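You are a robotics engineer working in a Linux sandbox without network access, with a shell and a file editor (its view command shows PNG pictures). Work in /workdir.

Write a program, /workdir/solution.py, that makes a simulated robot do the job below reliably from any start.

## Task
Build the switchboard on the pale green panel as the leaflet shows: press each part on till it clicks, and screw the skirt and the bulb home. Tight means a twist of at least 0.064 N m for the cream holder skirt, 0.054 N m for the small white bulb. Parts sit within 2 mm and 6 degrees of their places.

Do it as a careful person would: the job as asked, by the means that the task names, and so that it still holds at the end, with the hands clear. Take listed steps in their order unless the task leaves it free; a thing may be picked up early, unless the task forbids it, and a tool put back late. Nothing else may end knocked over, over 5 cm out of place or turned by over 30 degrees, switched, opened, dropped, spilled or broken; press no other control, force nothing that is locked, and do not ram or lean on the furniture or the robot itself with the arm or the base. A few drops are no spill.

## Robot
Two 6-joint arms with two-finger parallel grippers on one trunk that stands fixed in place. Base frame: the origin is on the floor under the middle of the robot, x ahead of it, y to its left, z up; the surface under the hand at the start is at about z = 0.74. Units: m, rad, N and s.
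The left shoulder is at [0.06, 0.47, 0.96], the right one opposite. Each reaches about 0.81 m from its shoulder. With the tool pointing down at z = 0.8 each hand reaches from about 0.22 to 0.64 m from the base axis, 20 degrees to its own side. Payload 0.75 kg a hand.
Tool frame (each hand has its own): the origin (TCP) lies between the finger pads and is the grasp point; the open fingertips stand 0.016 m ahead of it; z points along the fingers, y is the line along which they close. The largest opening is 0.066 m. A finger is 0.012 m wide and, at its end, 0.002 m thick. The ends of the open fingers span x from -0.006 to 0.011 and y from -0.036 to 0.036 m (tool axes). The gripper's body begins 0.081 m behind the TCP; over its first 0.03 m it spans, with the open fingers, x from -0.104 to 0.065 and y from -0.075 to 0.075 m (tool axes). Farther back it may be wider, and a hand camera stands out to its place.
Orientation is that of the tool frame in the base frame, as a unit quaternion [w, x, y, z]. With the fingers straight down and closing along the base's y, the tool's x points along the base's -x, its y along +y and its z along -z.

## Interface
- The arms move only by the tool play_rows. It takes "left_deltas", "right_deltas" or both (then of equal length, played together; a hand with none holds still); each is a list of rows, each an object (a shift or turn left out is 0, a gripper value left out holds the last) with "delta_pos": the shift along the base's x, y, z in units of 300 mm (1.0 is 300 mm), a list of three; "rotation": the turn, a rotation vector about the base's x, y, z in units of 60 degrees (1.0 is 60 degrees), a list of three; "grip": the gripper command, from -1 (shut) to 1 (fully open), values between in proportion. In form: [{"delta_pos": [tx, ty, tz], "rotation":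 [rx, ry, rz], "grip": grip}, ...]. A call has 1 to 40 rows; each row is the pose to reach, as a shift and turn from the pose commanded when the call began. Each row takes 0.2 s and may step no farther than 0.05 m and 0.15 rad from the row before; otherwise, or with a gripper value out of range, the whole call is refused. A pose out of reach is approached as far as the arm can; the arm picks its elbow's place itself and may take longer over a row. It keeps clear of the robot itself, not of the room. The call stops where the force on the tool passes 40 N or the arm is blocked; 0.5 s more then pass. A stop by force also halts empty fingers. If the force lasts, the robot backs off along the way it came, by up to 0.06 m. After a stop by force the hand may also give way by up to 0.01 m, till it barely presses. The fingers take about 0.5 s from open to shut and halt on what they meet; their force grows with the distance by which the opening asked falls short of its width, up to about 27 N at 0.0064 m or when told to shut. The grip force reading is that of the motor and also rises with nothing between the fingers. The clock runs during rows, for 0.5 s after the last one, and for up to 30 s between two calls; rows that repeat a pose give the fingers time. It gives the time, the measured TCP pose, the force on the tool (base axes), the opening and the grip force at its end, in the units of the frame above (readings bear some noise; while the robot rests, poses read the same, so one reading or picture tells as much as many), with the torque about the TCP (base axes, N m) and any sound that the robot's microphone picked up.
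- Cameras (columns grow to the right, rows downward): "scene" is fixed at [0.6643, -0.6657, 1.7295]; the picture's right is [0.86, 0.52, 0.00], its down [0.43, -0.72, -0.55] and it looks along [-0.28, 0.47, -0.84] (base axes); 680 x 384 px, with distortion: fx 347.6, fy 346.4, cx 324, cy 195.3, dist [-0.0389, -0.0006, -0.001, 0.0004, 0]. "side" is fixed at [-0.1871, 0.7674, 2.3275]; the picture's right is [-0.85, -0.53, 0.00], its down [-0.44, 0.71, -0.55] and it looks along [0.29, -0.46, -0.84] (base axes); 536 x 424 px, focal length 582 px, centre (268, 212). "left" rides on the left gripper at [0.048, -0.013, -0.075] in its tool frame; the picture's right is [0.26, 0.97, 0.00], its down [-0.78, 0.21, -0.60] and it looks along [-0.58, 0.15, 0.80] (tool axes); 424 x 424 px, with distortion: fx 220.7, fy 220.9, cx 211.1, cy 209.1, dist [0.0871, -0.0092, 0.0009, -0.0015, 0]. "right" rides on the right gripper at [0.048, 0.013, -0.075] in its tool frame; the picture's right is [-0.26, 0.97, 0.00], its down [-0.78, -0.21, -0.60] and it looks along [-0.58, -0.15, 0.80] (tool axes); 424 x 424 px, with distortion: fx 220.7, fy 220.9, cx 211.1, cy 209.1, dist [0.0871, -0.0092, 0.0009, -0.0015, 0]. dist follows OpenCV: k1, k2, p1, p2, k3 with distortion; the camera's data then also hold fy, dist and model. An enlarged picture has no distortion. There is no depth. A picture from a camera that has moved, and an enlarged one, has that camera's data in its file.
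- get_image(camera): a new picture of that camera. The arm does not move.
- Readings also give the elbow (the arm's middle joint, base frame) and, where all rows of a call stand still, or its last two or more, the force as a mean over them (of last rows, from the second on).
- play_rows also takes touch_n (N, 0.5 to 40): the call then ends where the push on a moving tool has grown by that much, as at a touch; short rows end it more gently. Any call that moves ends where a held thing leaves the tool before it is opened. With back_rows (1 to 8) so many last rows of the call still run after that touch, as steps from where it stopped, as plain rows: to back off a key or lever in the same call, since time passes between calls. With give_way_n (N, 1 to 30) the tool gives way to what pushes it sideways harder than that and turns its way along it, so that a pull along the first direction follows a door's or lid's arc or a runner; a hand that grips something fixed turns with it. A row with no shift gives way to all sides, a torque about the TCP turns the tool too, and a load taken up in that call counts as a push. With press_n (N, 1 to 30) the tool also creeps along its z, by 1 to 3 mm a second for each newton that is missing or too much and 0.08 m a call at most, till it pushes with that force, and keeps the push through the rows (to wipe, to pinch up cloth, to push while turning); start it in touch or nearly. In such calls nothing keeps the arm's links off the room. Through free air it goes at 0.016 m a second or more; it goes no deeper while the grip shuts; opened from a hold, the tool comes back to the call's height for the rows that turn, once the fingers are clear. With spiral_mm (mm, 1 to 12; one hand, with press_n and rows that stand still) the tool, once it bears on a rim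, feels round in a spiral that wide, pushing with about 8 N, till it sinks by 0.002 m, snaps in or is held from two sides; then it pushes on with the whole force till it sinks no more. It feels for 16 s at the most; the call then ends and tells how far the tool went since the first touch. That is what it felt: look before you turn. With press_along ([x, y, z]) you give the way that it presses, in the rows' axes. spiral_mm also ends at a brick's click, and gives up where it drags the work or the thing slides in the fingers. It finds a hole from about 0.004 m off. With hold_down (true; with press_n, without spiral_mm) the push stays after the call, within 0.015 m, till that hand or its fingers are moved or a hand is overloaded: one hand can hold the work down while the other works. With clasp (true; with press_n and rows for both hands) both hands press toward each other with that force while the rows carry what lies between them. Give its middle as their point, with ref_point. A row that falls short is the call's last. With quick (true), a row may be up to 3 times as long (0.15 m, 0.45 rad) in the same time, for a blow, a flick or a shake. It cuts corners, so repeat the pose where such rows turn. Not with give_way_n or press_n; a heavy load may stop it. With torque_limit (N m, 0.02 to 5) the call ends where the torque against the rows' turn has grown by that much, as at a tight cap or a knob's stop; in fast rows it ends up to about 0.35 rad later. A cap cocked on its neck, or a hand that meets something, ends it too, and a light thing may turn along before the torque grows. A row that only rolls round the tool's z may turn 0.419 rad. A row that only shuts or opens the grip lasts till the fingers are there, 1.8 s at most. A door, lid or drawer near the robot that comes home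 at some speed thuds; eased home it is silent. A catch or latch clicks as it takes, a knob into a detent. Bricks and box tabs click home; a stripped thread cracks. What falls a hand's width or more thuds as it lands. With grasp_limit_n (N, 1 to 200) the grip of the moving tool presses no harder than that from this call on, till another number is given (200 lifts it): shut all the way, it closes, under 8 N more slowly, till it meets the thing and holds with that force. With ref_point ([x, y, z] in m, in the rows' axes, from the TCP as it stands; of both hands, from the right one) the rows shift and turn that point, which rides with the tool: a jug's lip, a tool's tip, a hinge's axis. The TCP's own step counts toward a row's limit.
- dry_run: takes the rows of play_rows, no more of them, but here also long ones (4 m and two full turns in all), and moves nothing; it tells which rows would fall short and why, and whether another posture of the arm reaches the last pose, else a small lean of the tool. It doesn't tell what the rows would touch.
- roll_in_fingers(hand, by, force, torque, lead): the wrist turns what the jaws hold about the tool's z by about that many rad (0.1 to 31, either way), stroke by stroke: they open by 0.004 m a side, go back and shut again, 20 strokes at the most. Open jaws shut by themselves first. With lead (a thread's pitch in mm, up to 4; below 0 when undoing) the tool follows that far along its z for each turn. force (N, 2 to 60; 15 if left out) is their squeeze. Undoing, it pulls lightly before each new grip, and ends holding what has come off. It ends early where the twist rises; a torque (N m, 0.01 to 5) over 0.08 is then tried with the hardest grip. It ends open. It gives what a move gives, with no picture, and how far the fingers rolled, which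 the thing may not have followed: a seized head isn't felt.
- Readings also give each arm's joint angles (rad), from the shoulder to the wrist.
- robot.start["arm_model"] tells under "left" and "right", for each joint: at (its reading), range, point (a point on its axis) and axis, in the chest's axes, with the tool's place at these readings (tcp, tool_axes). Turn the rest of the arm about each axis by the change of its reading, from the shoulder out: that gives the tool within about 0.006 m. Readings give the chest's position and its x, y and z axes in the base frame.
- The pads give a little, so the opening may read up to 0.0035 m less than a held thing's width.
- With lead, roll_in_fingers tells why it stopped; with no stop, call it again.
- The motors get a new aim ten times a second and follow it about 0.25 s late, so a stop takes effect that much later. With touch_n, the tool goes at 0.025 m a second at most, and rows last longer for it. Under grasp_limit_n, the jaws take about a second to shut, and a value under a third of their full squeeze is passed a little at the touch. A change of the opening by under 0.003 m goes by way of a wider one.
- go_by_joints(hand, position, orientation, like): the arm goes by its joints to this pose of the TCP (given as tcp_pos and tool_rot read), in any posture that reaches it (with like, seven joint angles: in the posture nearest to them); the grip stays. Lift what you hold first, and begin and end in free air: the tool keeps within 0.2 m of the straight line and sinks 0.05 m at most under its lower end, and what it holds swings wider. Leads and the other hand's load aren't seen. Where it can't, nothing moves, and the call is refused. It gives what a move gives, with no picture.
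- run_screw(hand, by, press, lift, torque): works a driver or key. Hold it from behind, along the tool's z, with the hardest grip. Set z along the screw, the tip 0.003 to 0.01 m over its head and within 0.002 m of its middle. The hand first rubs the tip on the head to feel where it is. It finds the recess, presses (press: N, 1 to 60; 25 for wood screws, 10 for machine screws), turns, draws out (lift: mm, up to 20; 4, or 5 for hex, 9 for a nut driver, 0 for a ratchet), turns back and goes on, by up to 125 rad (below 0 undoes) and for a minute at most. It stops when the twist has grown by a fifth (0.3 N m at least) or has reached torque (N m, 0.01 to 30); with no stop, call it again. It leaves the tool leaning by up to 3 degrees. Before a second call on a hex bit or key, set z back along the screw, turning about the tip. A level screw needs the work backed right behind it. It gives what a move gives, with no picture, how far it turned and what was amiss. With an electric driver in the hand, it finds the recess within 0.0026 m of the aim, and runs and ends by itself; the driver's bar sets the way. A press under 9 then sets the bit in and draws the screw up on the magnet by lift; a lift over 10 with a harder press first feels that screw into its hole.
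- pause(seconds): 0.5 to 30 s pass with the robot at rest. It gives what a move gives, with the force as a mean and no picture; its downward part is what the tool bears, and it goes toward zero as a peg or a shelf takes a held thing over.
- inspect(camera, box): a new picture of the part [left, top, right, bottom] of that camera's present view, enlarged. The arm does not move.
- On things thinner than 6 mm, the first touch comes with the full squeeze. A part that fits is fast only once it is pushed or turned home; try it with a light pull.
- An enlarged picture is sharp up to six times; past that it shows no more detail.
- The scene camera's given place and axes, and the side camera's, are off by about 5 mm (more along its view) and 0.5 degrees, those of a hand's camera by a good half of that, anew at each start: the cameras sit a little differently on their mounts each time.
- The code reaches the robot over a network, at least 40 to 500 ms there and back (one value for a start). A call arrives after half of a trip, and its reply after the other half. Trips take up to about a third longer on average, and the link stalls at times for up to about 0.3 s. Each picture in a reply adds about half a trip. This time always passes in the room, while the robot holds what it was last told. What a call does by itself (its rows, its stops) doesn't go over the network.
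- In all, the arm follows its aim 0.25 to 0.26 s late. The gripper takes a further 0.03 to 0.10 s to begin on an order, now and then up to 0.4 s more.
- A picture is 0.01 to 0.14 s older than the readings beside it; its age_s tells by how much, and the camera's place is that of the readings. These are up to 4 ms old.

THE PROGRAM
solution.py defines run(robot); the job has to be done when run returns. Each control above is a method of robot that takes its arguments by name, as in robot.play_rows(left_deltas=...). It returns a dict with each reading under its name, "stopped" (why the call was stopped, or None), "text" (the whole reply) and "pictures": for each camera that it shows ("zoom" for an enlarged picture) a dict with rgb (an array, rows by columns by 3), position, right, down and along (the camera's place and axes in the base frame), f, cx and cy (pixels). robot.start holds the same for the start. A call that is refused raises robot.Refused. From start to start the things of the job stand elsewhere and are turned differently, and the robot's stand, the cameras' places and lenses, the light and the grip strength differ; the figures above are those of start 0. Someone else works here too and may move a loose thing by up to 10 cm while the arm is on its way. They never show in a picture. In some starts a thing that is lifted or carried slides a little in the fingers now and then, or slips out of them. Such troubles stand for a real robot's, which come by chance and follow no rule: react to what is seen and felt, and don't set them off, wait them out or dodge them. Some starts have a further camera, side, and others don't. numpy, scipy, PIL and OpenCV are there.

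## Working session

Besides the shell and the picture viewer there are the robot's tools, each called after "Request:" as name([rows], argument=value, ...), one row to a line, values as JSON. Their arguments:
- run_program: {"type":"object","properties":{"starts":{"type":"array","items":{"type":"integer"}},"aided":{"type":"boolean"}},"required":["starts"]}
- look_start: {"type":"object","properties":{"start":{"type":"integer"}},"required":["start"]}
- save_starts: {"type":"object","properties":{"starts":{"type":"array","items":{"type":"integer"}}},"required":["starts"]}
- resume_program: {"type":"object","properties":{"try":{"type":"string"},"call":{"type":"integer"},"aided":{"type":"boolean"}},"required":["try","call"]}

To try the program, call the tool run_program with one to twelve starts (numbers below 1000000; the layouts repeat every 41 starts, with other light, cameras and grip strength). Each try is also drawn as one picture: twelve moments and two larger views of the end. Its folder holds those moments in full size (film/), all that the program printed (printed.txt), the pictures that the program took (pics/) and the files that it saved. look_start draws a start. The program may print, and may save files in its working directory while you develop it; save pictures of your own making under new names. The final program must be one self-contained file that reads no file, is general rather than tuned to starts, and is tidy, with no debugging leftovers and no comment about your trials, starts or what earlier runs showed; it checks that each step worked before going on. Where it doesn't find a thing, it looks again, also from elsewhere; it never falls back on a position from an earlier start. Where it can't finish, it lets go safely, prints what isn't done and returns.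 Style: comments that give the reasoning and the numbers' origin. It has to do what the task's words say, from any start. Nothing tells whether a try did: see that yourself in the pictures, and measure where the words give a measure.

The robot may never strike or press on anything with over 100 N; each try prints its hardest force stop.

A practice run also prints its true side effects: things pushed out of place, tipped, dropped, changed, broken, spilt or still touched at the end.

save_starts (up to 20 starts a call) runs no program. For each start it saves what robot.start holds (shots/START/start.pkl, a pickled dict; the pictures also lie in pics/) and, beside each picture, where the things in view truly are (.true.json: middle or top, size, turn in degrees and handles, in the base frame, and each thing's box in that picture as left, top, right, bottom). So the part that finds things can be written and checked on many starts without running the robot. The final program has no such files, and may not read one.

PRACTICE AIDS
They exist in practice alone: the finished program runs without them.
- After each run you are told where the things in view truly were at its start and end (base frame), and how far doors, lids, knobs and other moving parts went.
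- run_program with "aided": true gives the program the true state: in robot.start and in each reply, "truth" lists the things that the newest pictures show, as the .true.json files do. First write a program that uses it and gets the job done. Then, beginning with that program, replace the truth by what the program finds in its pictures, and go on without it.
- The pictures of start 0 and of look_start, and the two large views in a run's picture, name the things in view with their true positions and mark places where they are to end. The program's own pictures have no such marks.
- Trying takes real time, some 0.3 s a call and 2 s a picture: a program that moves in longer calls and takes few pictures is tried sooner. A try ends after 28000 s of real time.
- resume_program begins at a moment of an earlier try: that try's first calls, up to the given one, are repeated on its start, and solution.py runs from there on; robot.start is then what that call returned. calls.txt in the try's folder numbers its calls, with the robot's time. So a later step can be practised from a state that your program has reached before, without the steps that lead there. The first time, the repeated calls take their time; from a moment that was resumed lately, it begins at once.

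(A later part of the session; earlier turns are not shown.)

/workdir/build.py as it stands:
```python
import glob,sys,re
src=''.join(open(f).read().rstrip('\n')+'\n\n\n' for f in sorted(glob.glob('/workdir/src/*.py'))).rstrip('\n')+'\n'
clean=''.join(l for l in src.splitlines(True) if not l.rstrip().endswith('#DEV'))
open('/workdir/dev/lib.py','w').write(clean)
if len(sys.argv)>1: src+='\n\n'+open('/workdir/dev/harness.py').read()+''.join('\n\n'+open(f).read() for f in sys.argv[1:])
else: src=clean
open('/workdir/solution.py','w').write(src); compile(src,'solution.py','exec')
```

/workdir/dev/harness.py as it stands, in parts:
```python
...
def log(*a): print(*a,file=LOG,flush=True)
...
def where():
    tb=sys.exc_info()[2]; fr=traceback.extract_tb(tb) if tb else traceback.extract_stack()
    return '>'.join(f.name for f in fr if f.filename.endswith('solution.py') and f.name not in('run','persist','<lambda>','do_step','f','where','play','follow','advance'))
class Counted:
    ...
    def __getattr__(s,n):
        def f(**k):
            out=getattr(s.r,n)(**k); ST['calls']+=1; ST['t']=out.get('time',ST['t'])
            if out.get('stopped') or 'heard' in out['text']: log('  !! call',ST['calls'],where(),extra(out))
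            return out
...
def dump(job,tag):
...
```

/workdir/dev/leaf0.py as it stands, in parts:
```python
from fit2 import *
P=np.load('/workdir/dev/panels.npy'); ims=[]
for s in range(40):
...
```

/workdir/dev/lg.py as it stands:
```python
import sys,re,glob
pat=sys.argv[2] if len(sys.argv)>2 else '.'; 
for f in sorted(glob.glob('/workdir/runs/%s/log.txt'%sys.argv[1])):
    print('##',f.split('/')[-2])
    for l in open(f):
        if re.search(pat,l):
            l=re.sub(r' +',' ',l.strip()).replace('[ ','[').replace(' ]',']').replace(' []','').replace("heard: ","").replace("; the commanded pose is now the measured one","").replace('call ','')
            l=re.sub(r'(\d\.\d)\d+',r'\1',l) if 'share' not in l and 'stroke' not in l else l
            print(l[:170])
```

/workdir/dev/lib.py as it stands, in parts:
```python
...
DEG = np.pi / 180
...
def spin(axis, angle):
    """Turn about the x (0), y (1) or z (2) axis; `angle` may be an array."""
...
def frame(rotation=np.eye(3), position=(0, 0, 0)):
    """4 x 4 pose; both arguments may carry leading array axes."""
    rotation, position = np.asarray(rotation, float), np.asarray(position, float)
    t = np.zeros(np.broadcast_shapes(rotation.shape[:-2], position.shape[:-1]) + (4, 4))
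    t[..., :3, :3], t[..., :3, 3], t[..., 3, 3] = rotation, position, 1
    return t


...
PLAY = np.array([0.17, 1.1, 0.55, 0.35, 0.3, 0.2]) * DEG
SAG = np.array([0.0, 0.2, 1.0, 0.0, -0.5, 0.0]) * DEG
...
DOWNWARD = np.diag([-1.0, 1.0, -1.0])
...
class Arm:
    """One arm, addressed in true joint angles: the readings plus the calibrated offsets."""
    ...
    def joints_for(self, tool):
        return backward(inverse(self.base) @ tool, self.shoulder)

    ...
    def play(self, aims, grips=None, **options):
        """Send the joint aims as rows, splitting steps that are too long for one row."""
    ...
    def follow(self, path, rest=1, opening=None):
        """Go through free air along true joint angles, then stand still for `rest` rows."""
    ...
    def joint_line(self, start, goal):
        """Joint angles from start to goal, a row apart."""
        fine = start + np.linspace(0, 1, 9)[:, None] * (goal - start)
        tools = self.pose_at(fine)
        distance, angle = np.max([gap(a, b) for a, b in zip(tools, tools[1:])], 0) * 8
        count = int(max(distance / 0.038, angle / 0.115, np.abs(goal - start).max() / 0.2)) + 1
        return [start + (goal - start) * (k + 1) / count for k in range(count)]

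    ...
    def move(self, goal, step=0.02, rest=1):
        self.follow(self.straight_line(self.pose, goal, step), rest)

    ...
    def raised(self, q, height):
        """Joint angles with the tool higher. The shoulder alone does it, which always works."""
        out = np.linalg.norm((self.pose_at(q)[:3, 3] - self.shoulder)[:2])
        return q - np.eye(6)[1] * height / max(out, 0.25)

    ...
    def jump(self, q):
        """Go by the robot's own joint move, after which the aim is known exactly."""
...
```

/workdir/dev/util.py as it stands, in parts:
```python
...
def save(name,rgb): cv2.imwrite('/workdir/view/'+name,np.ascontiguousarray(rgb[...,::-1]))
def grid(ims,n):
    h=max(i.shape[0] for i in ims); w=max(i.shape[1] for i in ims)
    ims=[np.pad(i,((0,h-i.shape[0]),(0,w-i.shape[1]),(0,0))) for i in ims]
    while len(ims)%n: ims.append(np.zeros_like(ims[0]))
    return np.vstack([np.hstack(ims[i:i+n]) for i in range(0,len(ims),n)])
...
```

```bash
cd /workdir; python3 dev/lg.py 017_start12 '=====|!!|balance|TROUB| in |relaxed| T | F[0-9]|tips|seated|gripped'| cut -c1-130 | head -70
```

```text
## 017_start12
===== ('holder', 'holder', 0, 4)
plan right total 0.8 take 0.6 pinch [0. 0. 22.5] lean in part 23 -1.0 w 31
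in [0.7 1.4 4.9] [0.0 -0.3 0.0] [2.8 3.1 5.1] 29.6
011_seated share 0.71 [-0.65 0.76 2.04] [0.74 0.52 0.01]
tips [0.3 0.6 7.0] [0.2 -0.1 0.0] [-1.4 -2.6 9.4] 43.0
!! 132 press_on>ramp ['snap']
F2 [0.4 0.8 6.2] [0.2 -0.2 -0.0] [1. -0.1 10.1] 42.9 ['snap']
relaxed [0.2 0.9 6.3] [0.3 -0.1 0.] [-0.1 -0.1 -0.8] 42.9
013_seated share 0.65 [-1.08 -0.11 0.29] [0.52 0.83 0.1]
balance 0
015_seated share 0.76 [-0.18 0.64 -0.67] [0.35 0.03 -0.1]
gripped 0
T 0.0 [0.2 -0.1 0.0] [0. 0. 0.]
T 0.0 [0.3 -0.0 0.1] [-0.0 -0.1 -0.]
T 0.0 [-0.4 0.3 0.1] [0. 0. 0.]
T 0.1 [-0.4 0.2 0.1] [0. 0. 0.]
T 0.1 [-0.4 0.2 0.2] [0.0 -0.1 -0.]
T 0.1 [-0.4 0.2 0.2] [0.1 -0.1 -0.5]
T 0.2 [-0.4 0.3 0.1] [0.1 -0.1 -0.6]
T 0.2 [-0.2 0.0 0.2] [0.1 -0.1 -0.6]
T 0.2 [-0.5 0.4 0.2] [0.2 -0.0 -1.0]
T 0.3 [-0.6 0.4 0.1] [0.3 -0.0 -1.2]
T 0.3 [-0.6 0.4 0.1] [0.3 -0.0 -1.2]
T 0.3 [-0.6 0.4 0.1] [0.3 0.0 -1.6]
T 0.3 [-0.5 0.4 0.2] [0.4 0.1 -1.6]
T 0.4 [-0.5 0.5 0.1] [0.5 0.0 -1.7]
T 0.4 [-0.7 0.5 0.1] [0.7 0.1 -2.2]
T 0.4 [-0.4 0.3 0.2] [0.7 0.1 -2.2]
T 0.5 [-0.2 0.4 0.1] [0.7 0.2 -2.7]
T 0.5 [-0.3 0.5 0.1] [0.7 0.2 -2.9]
T 0.5 [-0.3 0.4 0.1] [0.7 0.2 -2.9]
balance after test 0
===== ('regulator', 'regulator', 0, 4)
plan right total 0.7 take 0.0 pinch [0. 0. 13.2] lean in part 0 0.0 w 46
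in [1.3 0.8 4.1] [0.1 0.1 -0.2] [2.8 3.2 5.] 45.2
025_seated share 0.53 [-0.63 -0.57 1.24] [-0.93 -0.48 -0.11]
tips [0.0 0.2 2.3] [0.0 0.1 -0.2] [3. 4.1 5.4] 21.3
!! 201 press_on>ramp ['snap']
F2 [-0.0 -0.3 1.1] [-0.0 0.0 -0.2] [-6.2 -7.4 4.9] 21.3 ['snap']
relaxed [-0.5 -0.7 1.1] [-0.2 -0.1 -0.2] [5.7 6.6 -1.] 21.3
027_seated share 0.64 [-0.4 0.2 0.22] [-0.44 0.55 0.02]
balance 0
===== ('knob', 'regulator', 24, 10)
plan right total 0.6 take 0.0 pinch [0. 0. 12.] lean in part 0 0.0 w 24
in [0.8 2.6 10.2] [-0.2 -0.8 0.0] [-13.4 -14.7 9.] 23.1
037_seated share 0.20 [-0.16 -0. -1.4] [-0.26 -0.92 -0.01]
TROUBLE the knob is not to be seen in its seat press_on>see_seated
TROUBLE the knob is not to be found locate
TROUBLE the knob is not to be found locate
TROUBLE the knob is not to be found locate
TROUBLE the knob is not to be found locate
TROUBLE the knob is not to be found locate
TROUBLE the knob is not to be found locate
TROUBLE the knob is not to be found locate
TROUBLE the knob is not to be found locate
TROUBLE the knob is not to be found locate
TROUBLE the knob is not to be found locate
TROUBLE the knob is not to be found locate
TROUBLE the knob is not to be found locate
TROUBLE the knob is not to be found locate
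TROUBLE the knob is not to be found locate
TROUBLE the knob is not to be found locate
File "solution.py", line 2214, in run
dump(job,'%02d'%k); log('=====',STEPS[k]); job.do_step(STEPS[k])
File "solution.py", line 2099, in do_step
File "solution.py", line 2033, in persist
```

```bash
cd /workdir; head -22 runs/017_start3/log.txt | grep -E "_held|_panel|_lying" | cut -c1-130; grep -A22 "===== ('knob" runs/017_start12/log.txt | grep -E "_held|_panel|_lying|mouth| in " | cut -c1-130;  grep -A24 "===== ('lamp" runs/017_start6/log.txt | grep -E "_held|_panel|_lying|mouth| in " | cut -c1-130; cat > dev/ov2.py <<'E'
import sys; sys.path.insert(0,'/workdir/dev')
from util import *
S=int(sys.argv[1]); n=int(sys.argv[2]); ims=[]
for a in sys.argv[3:]:
    d,pat=a.split(':')
    for p in pat.split(','):
        for f in sorted(glob.glob('/workdir/runs/%s/ov_%s*.jpg'%(d,p))):
            im=cv2.resize(cv2.imread(f)[...,::-1],(S,S),interpolation=cv2.INTER_AREA).copy(); cv2.putText(im,d.split('start')[-1]+' '+f.split('ov_')[-1][:-4],(3,14),0,.45,(255,255,0),1,cv2.LINE_AA); ims.append(im)
save('a.png',grid(ims,min(n,len(ims)))); print(len(ims))
E
```

```text
    004_lying share 0.84 [-0.67 -0.08 -0.26]
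    005_held share 0.76 w 30.1 [ 0.35  0.86 -0.21] [-0.27  0.03 -0.13]
    006_held share 0.73 w 30.1 [-0.05 -0.01 -0.09] [-0.02  0.1   0.03]
    007_panel share 0.61 [ 0.03 -0.65 -0.29] [ 0.18 -0.14 -0.25]
    008_held share 0.73 w 30.1 [ 0.    0.02 -0.02] [-0.03  0.03 -0.04]
    009_panel share 0.62 [-0.34 -0.77 -0.25] [ 0.05  0.08 -0.66]
  plan right total 0.6 take 0.0 pinch [ 0.  0. 12.] lean in part 0 0.0 w 24
    030_lying share 0.66 [ 0.28 -0.04  0.74]
    031_held share 0.68 w 23.1 [ 1.82  0.92 -0.39] [0.23 1.89 0.01]
    032_held share 0.73 w 23.1 [ 0.25  0.13 -0.37] [-0.1  -0.1   0.02]
    033_panel share 0.67 [ 0.36  1.33 -0.03] [ 0.17 -0.31 -0.08]
    034_held share 0.71 w 23.1 [ 0.09  0.03 -0.11] [-0.05  0.07  0.03]
    035_panel share 0.67 [0.29 0.94 0.13] [ 0.34 -0.25 -0.07]
     mouth [-0.85  0.55 12.59] [-0.17  0.08  0.01] [ 4.3  4.6 -7.2] 23.1 []
     in [ 0.88  2.62 10.26] [-0.28 -0.83  0.09] [-13.4 -14.7   9. ] 23.1 []
    036_panel share 0.67 [0.24 0.94 0.39] [-0.2   0.01  0.17]
  TROUBLE the knob is not to be seen in its seat press_on>see_seated
  plan left total 1.7 take 0.2 pinch [ 0.   0.  14.5] lean in part 23 1.0 w 18
    070_lying share 0.87 [0.46 0.46 0.07]
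    071_held share 0.75 w 16.5 [ 0.18  1.45 -0.56] [-0.05 -1.62 -0.04]
    072_held share 0.71 w 16.5 [ 0.11  0.04 -0.18] [-0.18  0.53 -0.07]
    073_panel share 0.72 [ 0.04 -0.16  0.67] [-0.16 -0.03 -0.14]
    074_held share 0.71 w 16.5 [-0.18  0.11  0.01] [-0.6  -1.38 -0.28]
    075_panel share 0.71 [ 0.11 -0.27  0.54] [-0.12 -0.03 -0.18]
     mouth [-1.63  0.84  2.6 ] [-0.25 -0.43 -0.  ] [-5.2  5.3 -7. ] 16.5 []
     in [ 1.73 -0.41  4.6 ] [0.12 0.51 0.1 ] [ 5.5 -4.9  5.1] 16.8 []
```

```bash
cd /workdir
python3 - <<'E'
s=open('/workdir/dev/harness.py').read()
s=s.replace("        def f(**k):\n","        def f(**k):\n            if time.time()-ST['t0']>globals().get('CAP',3300): raise SystemError('dev time cap')\n")
open('/workdir/dev/harness.py','w').write(s)
E
cat > dev/m_fine.py <<'E'
def run(robot):
    robot=Counted(robot); arms=[Arm(robot,n) for n in('right','left')]; rng=np.random.default_rng(int(os.getcwd().split('start')[-1])); D=[]
    park=lambda a:a.joints_for(frame(spin(2,0.3*a.side)@DOWNWARD,(0.3,0.55*a.side,1.0)))
    for a in arms: a.jump(park(a))
    for a in arms:
        for r,lean in ((.45,0),(.56,0),(.62,25),(.68,38)):
            az=-a.side*.9; R=spin(2,az)@spin(1,-lean*DEG)@spin(2,rng.uniform(-1,1))@DOWNWARD; p=a.shoulder+r*np.array([np.cos(az),np.sin(az),0]); p[2]=.86
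            q=a.joints_for(frame(R,p)); log(a.name,r,lean,q/DEG); a.follow(a.joint_line(a.q,a.raised(q,.04))); a.move(frame(R,p)); way=np.sign(a.aim-a.read+SAG); home=a.aim.copy(); rec=[(a.aim.copy(),a.read.copy(),a.reply['time'],a.force,a.reply[a.name+'_joint angles'])]
            for k in range(42):
                go=rng.random(6)>.35 if k%7!=6 else np.zeros(6,bool); rev=(rng.random(6)<.4)|((a.aim-home)*way>2.5*DEG)
                d=np.where(rev,-way*(2*PLAY*rng.uniform(.6,1.1,6)+rng.uniform(0,.5,6)*DEG),way*rng.uniform(.05,.6,6)*DEG)*go; way=np.where(go,np.sign(d),way)
                st=a.play([a.aim+d]*2); rec.append((a.aim.copy(),a.read.copy(),a.reply['time'],a.force,a.reply[a.name+'_joint angles']))
            D.append((a.name,r,lean,rec)); a.follow([a.raised(a.q,.05)])
        a.follow(a.joint_line(a.q,park(a)))
    pickle.dump(D,open('fine.pkl','wb'))
E
python3 build.py dev/m_fine.py
```

```text
(no output)
```

Request:
run_program(starts=[6,12])

```text
start 6: the program ran to its end; ended at 463 s after 364 calls; force stops 0; side effects: none; picture: runs/018_start6/film.png
truly, at the start (base frame, m): black circuit breaker middle [0.615, 0.344, 0.768], turned -24.0 degrees; white fuse base middle [0.509, 0.358, 0.758], turned -168.0 degrees; white fuse carrier middle [0.616, 0.188, 0.753], turned -174.0 degrees; brown fuse base middle [0.511, 0.487, 0.749], turned 128.0 degrees; brown fuse carrier middle [0.416, 0.524, 0.753], turned -24.0 degrees; cream light switch middle [0.624, 0.069, 0.752], turned -170.0 degrees; cream light switch middle [0.383, 0.273, 0.761], turned -54.0 degrees; cream light switch middle [0.3, 0.25, 0.757], turned -62.0 degrees; rubber cable bush middle [0.491, 0.18, 0.757], turned -45.0 degrees; rubber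 cable bush middle [0.323, -0.097, 0.757], turned 157.0 degrees; pilot lamp body middle [0.319, 0.387, 0.761], turned 129.0 degrees; red lamp lens middle [0.279, 0.426, 0.748], turned 75.0 degrees; grey fan regulator middle [0.366, -0.421, 0.761], turned -104.0 degrees; black regulator knob middle [0.277, 0.015, 0.748], turned 21.0 degrees; outlet contact base middle [0.304, -0.278, 0.756], turned 0.0 degrees; white outlet cover middle [0.41, -0.162, 0.755], turned 30.0 degrees
truly, at the end (base frame, m): black circuit breaker middle [0.615, 0.344, 0.768], turned -24.0 degrees; white fuse base middle [0.509, 0.358, 0.758], turned -168.0 degrees; white fuse carrier middle [0.616, 0.188, 0.753], turned -174.0 degrees; brown fuse base middle [0.511, 0.487, 0.749], turned 128.0 degrees; brown fuse carrier middle [0.416, 0.524, 0.753], turned -24.0 degrees; cream light switch middle [0.624, 0.069, 0.752], turned -170.0 degrees; cream light switch middle [0.383, 0.273, 0.761], turned -54.0 degrees; cream light switch middle [0.3, 0.25, 0.757], turned -62.0 degrees; rubber cable bush middle [0.491, 0.18, 0.757], turned -45.0 degrees; rubber cable bush middle [0.323, -0.097, 0.757], turned 157.0 degrees; pilot lamp body middle [0.319, 0.387, 0.761], turned 129.0 degrees; red lamp lens middle [0.279, 0.426, 0.748], turned 75.0 degrees; grey fan regulator middle [0.366, -0.421, 0.761], turned -104.0 degrees; black regulator knob middle [0.277, 0.015, 0.748], turned 21.0 degrees; outlet contact base middle [0.304, -0.278, 0.756], turned 0.0 degrees; white outlet cover middle [0.41, -0.162, 0.755], turned 30.0 degrees

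start 12: the program ran to its end; ended at 499 s after 364 calls; force stops 0; side effects: none; picture: runs/018_start12/film.png
truly, at the start (base frame, m): black circuit breaker middle [0.359, 0.265, 0.77], turned -49.0 degrees; white fuse base middle [0.425, 0.444, 0.749], turned 120.0 degrees; white fuse carrier middle [0.287, 0.177, 0.753], turned -177.0 degrees; brown fuse base middle [0.337, 0.46, 0.749], turned -169.0 degrees; brown fuse carrier middle [0.541, 0.176, 0.762], turned -61.0 degrees; cream light switch middle [0.69, 0.303, 0.752], turned -172.0 degrees; cream light switch middle [0.621, 0.266, 0.757], turned -123.0 degrees; cream light switch middle [0.344, 0.329, 0.761], turned 83.0 degrees; rubber cable bush middle [0.283, 0.111, 0.748], turned 159.0 degrees; rubber cable bush middle [0.476, 0.202, 0.757], turned 40.0 degrees; pilot lamp body middle [0.632, 0.443, 0.752], turned 107.0 degrees; red lamp lens middle [0.562, 0.394, 0.757], turned -178.0 degrees; grey fan regulator middle [0.389, -0.286, 0.766], turned -87.0 degrees; black regulator knob middle [0.33, -0.291, 0.757], turned -70.0 degrees; outlet contact base middle [0.438, -0.509, 0.75], turned 82.0 degrees; white outlet cover middle [0.403, -0.437, 0.755], turned -2.0 degrees
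truly, at the end (base frame, m): black circuit breaker middle [0.359, 0.265, 0.77], turned -49.0 degrees; white fuse base middle [0.425, 0.444, 0.749], turned 120.0 degrees; white fuse carrier middle [0.287, 0.177, 0.753], turned -177.0 degrees; brown fuse base middle [0.337, 0.46, 0.749], turned -169.0 degrees; brown fuse carrier middle [0.541, 0.176, 0.762], turned -61.0 degrees; cream light switch middle [0.69, 0.303, 0.752], turned -172.0 degrees; cream light switch middle [0.621, 0.266, 0.757], turned -123.0 degrees; cream light switch middle [0.344, 0.329, 0.761], turned 83.0 degrees; rubber cable bush middle [0.283, 0.111, 0.748], turned 159.0 degrees; rubber cable bush middle [0.476, 0.202, 0.757], turned 40.0 degrees; pilot lamp body middle [0.632, 0.443, 0.752], turned 107.0 degrees; red lamp lens middle [0.562, 0.394, 0.757], turned -178.0 degrees; grey fan regulator middle [0.389, -0.286, 0.766], turned -87.0 degrees; black regulator knob middle [0.33, -0.291, 0.757], turned -70.0 degrees; outlet contact base middle [0.438, -0.509, 0.75], turned 82.0 degrees; white outlet cover middle [0.403, -0.437, 0.755], turned -2.0 degrees
```

```bash
cd /workdir && ls -la . src dev && wc -l src/*.py
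```

```text
.:
total 164
drwxr-xr-x 10 agent agent   4096 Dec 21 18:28 .
drwxr-xr-x 22 root  root    4096 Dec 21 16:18 ..
-rw-r--r--  1 agent agent    481 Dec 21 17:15 build.py
drwxr-xr-x  3 agent agent   4096 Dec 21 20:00 dev
drwxr-xr-x  3 agent agent   4096 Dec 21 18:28 old
drwxr-xr-x  2 agent agent   4096 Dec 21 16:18 pics
drwxr-xr-x 24 agent agent   4096 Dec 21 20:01 runs
drwxr-xr-x 42 agent agent   4096 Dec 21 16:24 shots
-rw-r--r--  1 agent agent 113168 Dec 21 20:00 solution.py
drwxr-xr-x  2 agent agent   4096 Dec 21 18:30 src
drwxr-xr-x  3 agent agent   4096 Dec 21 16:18 start0
drwxr-xr-x  2 agent agent   4096 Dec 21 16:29 view

dev:
total 51136
drwxr-xr-x  3 agent agent     4096 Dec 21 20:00 .
drwxr-xr-x 10 agent agent     4096 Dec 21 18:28 ..
drwxr-xr-x  2 agent agent     4096 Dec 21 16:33 __pycache__
-rw-r--r--  1 agent agent     8449 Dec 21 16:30 ba0.pkl
-rw-r--r--  1 agent agent     4015 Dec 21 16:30 ba0.py
-rw-r--r--  1 agent agent       21 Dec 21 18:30 cfg.py
-rw-r--r--  1 agent agent     1947 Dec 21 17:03 col0.py
-rw-r--r--  1 agent agent     1491 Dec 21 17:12 det0.py
-rw-r--r--  1 agent agent     1520 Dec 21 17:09 feas0.py
-rw-r--r--  1 agent agent     3123 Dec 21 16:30 fit0.py
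-rw-r--r--  1 agent agent     2740 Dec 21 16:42 fit1.py
-rw-r--r--  1 agent agent 52068129 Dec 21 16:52 fit2.pkl
-rw-r--r--  1 agent agent     2194 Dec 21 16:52 fit2.py
-rw-r--r--  1 agent agent     3615 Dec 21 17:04 fit3.py
-rw-r--r--  1 agent agent     2034 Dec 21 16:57 fit4.py
-rw-r--r--  1 agent agent     1461 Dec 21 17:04 fit5.py
-rw-r--r--  1 agent agent     1177 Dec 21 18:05 fit6.py
-rw-r--r--  1 agent agent     1460 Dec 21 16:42 grip0.py
-rw-r--r--  1 agent agent     4247 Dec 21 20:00 harness.py
-rw-r--r--  1 agent agent     4393 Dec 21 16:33 kin0.py
-rw-r--r--  1 agent agent     1539 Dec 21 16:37 lag0.py
-rw-r--r--  1 agent agent      839 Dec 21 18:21 leaf0.py
-rw-r--r--  1 agent agent      800 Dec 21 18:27 leaf1.py
-rw-r--r--  1 agent agent      535 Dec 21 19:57 lg.py
-rw-r--r--  1 agent agent   104954 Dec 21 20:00 lib.py
-rw-r--r--  1 agent agent     2313 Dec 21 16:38 m_cal.py
-rw-r--r--  1 agent agent     3215 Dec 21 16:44 m_data.py
-rw-r--r--  1 agent agent     1391 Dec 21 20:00 m_fine.py
-rw-r--r--  1 agent agent     3815 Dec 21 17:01 m_ins.py
-rw-r--r--  1 agent agent      602 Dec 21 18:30 m_job.py
-rw-r--r--  1 agent agent     3633 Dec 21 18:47 m_latch.py
-rw-r--r--  1 agent agent     1430 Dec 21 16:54 m_probe.py
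-rw-r--r--  1 agent agent     1800 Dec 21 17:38 m_pull.py
-rw-r--r--  1 agent agent     2770 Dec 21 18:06 m_screw.py
-rw-r--r--  1 agent agent     1364 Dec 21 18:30 m_screw2.py
-rw-r--r--  1 agent agent     1152 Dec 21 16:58 m_stiff.py
-rw-r--r--  1 agent agent     1137 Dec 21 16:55 mosaic.py
-rw-r--r--  1 agent agent      570 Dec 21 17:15 ov.py
-rw-r--r--  1 agent agent      531 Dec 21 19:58 ov2.py
-rw-r--r--  1 agent agent      768 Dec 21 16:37 panels.npy
-rw-r--r--  1 agent agent     1603 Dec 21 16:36 panels.py
-rw-r--r--  1 agent agent     2780 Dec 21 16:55 shapes0.py
-rw-r--r--  1 agent agent      459 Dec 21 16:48 show9.py
-rw-r--r--  1 agent agent     1917 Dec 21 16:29 util.py

src:
total 140
drwxr-xr-x  2 agent agent  4096 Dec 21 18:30 .
drwxr-xr-x 10 agent agent  4096 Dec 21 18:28 ..
-rw-r--r--  1 agent agent  3795 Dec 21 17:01 a_geometry.py
-rw-r--r--  1 agent agent 12815 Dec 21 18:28 b_arm.py
-rw-r--r--  1 agent agent  5349 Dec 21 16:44 c_panel.py
-rw-r--r--  1 agent agent  7757 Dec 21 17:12 d_shapes.py
-rw-r--r--  1 agent agent  6057 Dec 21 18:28 d_table.py
-rw-r--r--  1 agent agent  7991 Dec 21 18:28 e_room.py
-rw-r--r--  1 agent agent 11743 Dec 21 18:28 f_find.py
-rw-r--r--  1 agent agent  5239 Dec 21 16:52 f_fit.py
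-rw-r--r--  1 agent agent 12008 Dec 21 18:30 g_plan.py
-rw-r--r--  1 agent agent  9453 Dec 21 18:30 h_work.py
-rw-r--r--  1 agent agent  8318 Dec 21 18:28 i_sight.py
-rw-r--r--  1 agent agent  7248 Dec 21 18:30 j_hands.py
-rw-r--r--  1 agent agent  5393 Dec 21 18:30 k_screw.py
-rw-r--r--  1 agent agent  4334 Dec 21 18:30 l_job.py
   118 src/a_geometry.py
   258 src/b_arm.py
   100 src/c_panel.py
   159 src/d_shapes.py
   107 src/d_table.py
   167 src/e_room.py
   204 src/f_find.py
    90 src/f_fit.py
   207 src/g_plan.py
   178 src/h_work.py
   150 src/i_sight.py
   152 src/j_hands.py
    93 src/k_screw.py
    96 src/l_job.py
  2079 total
```

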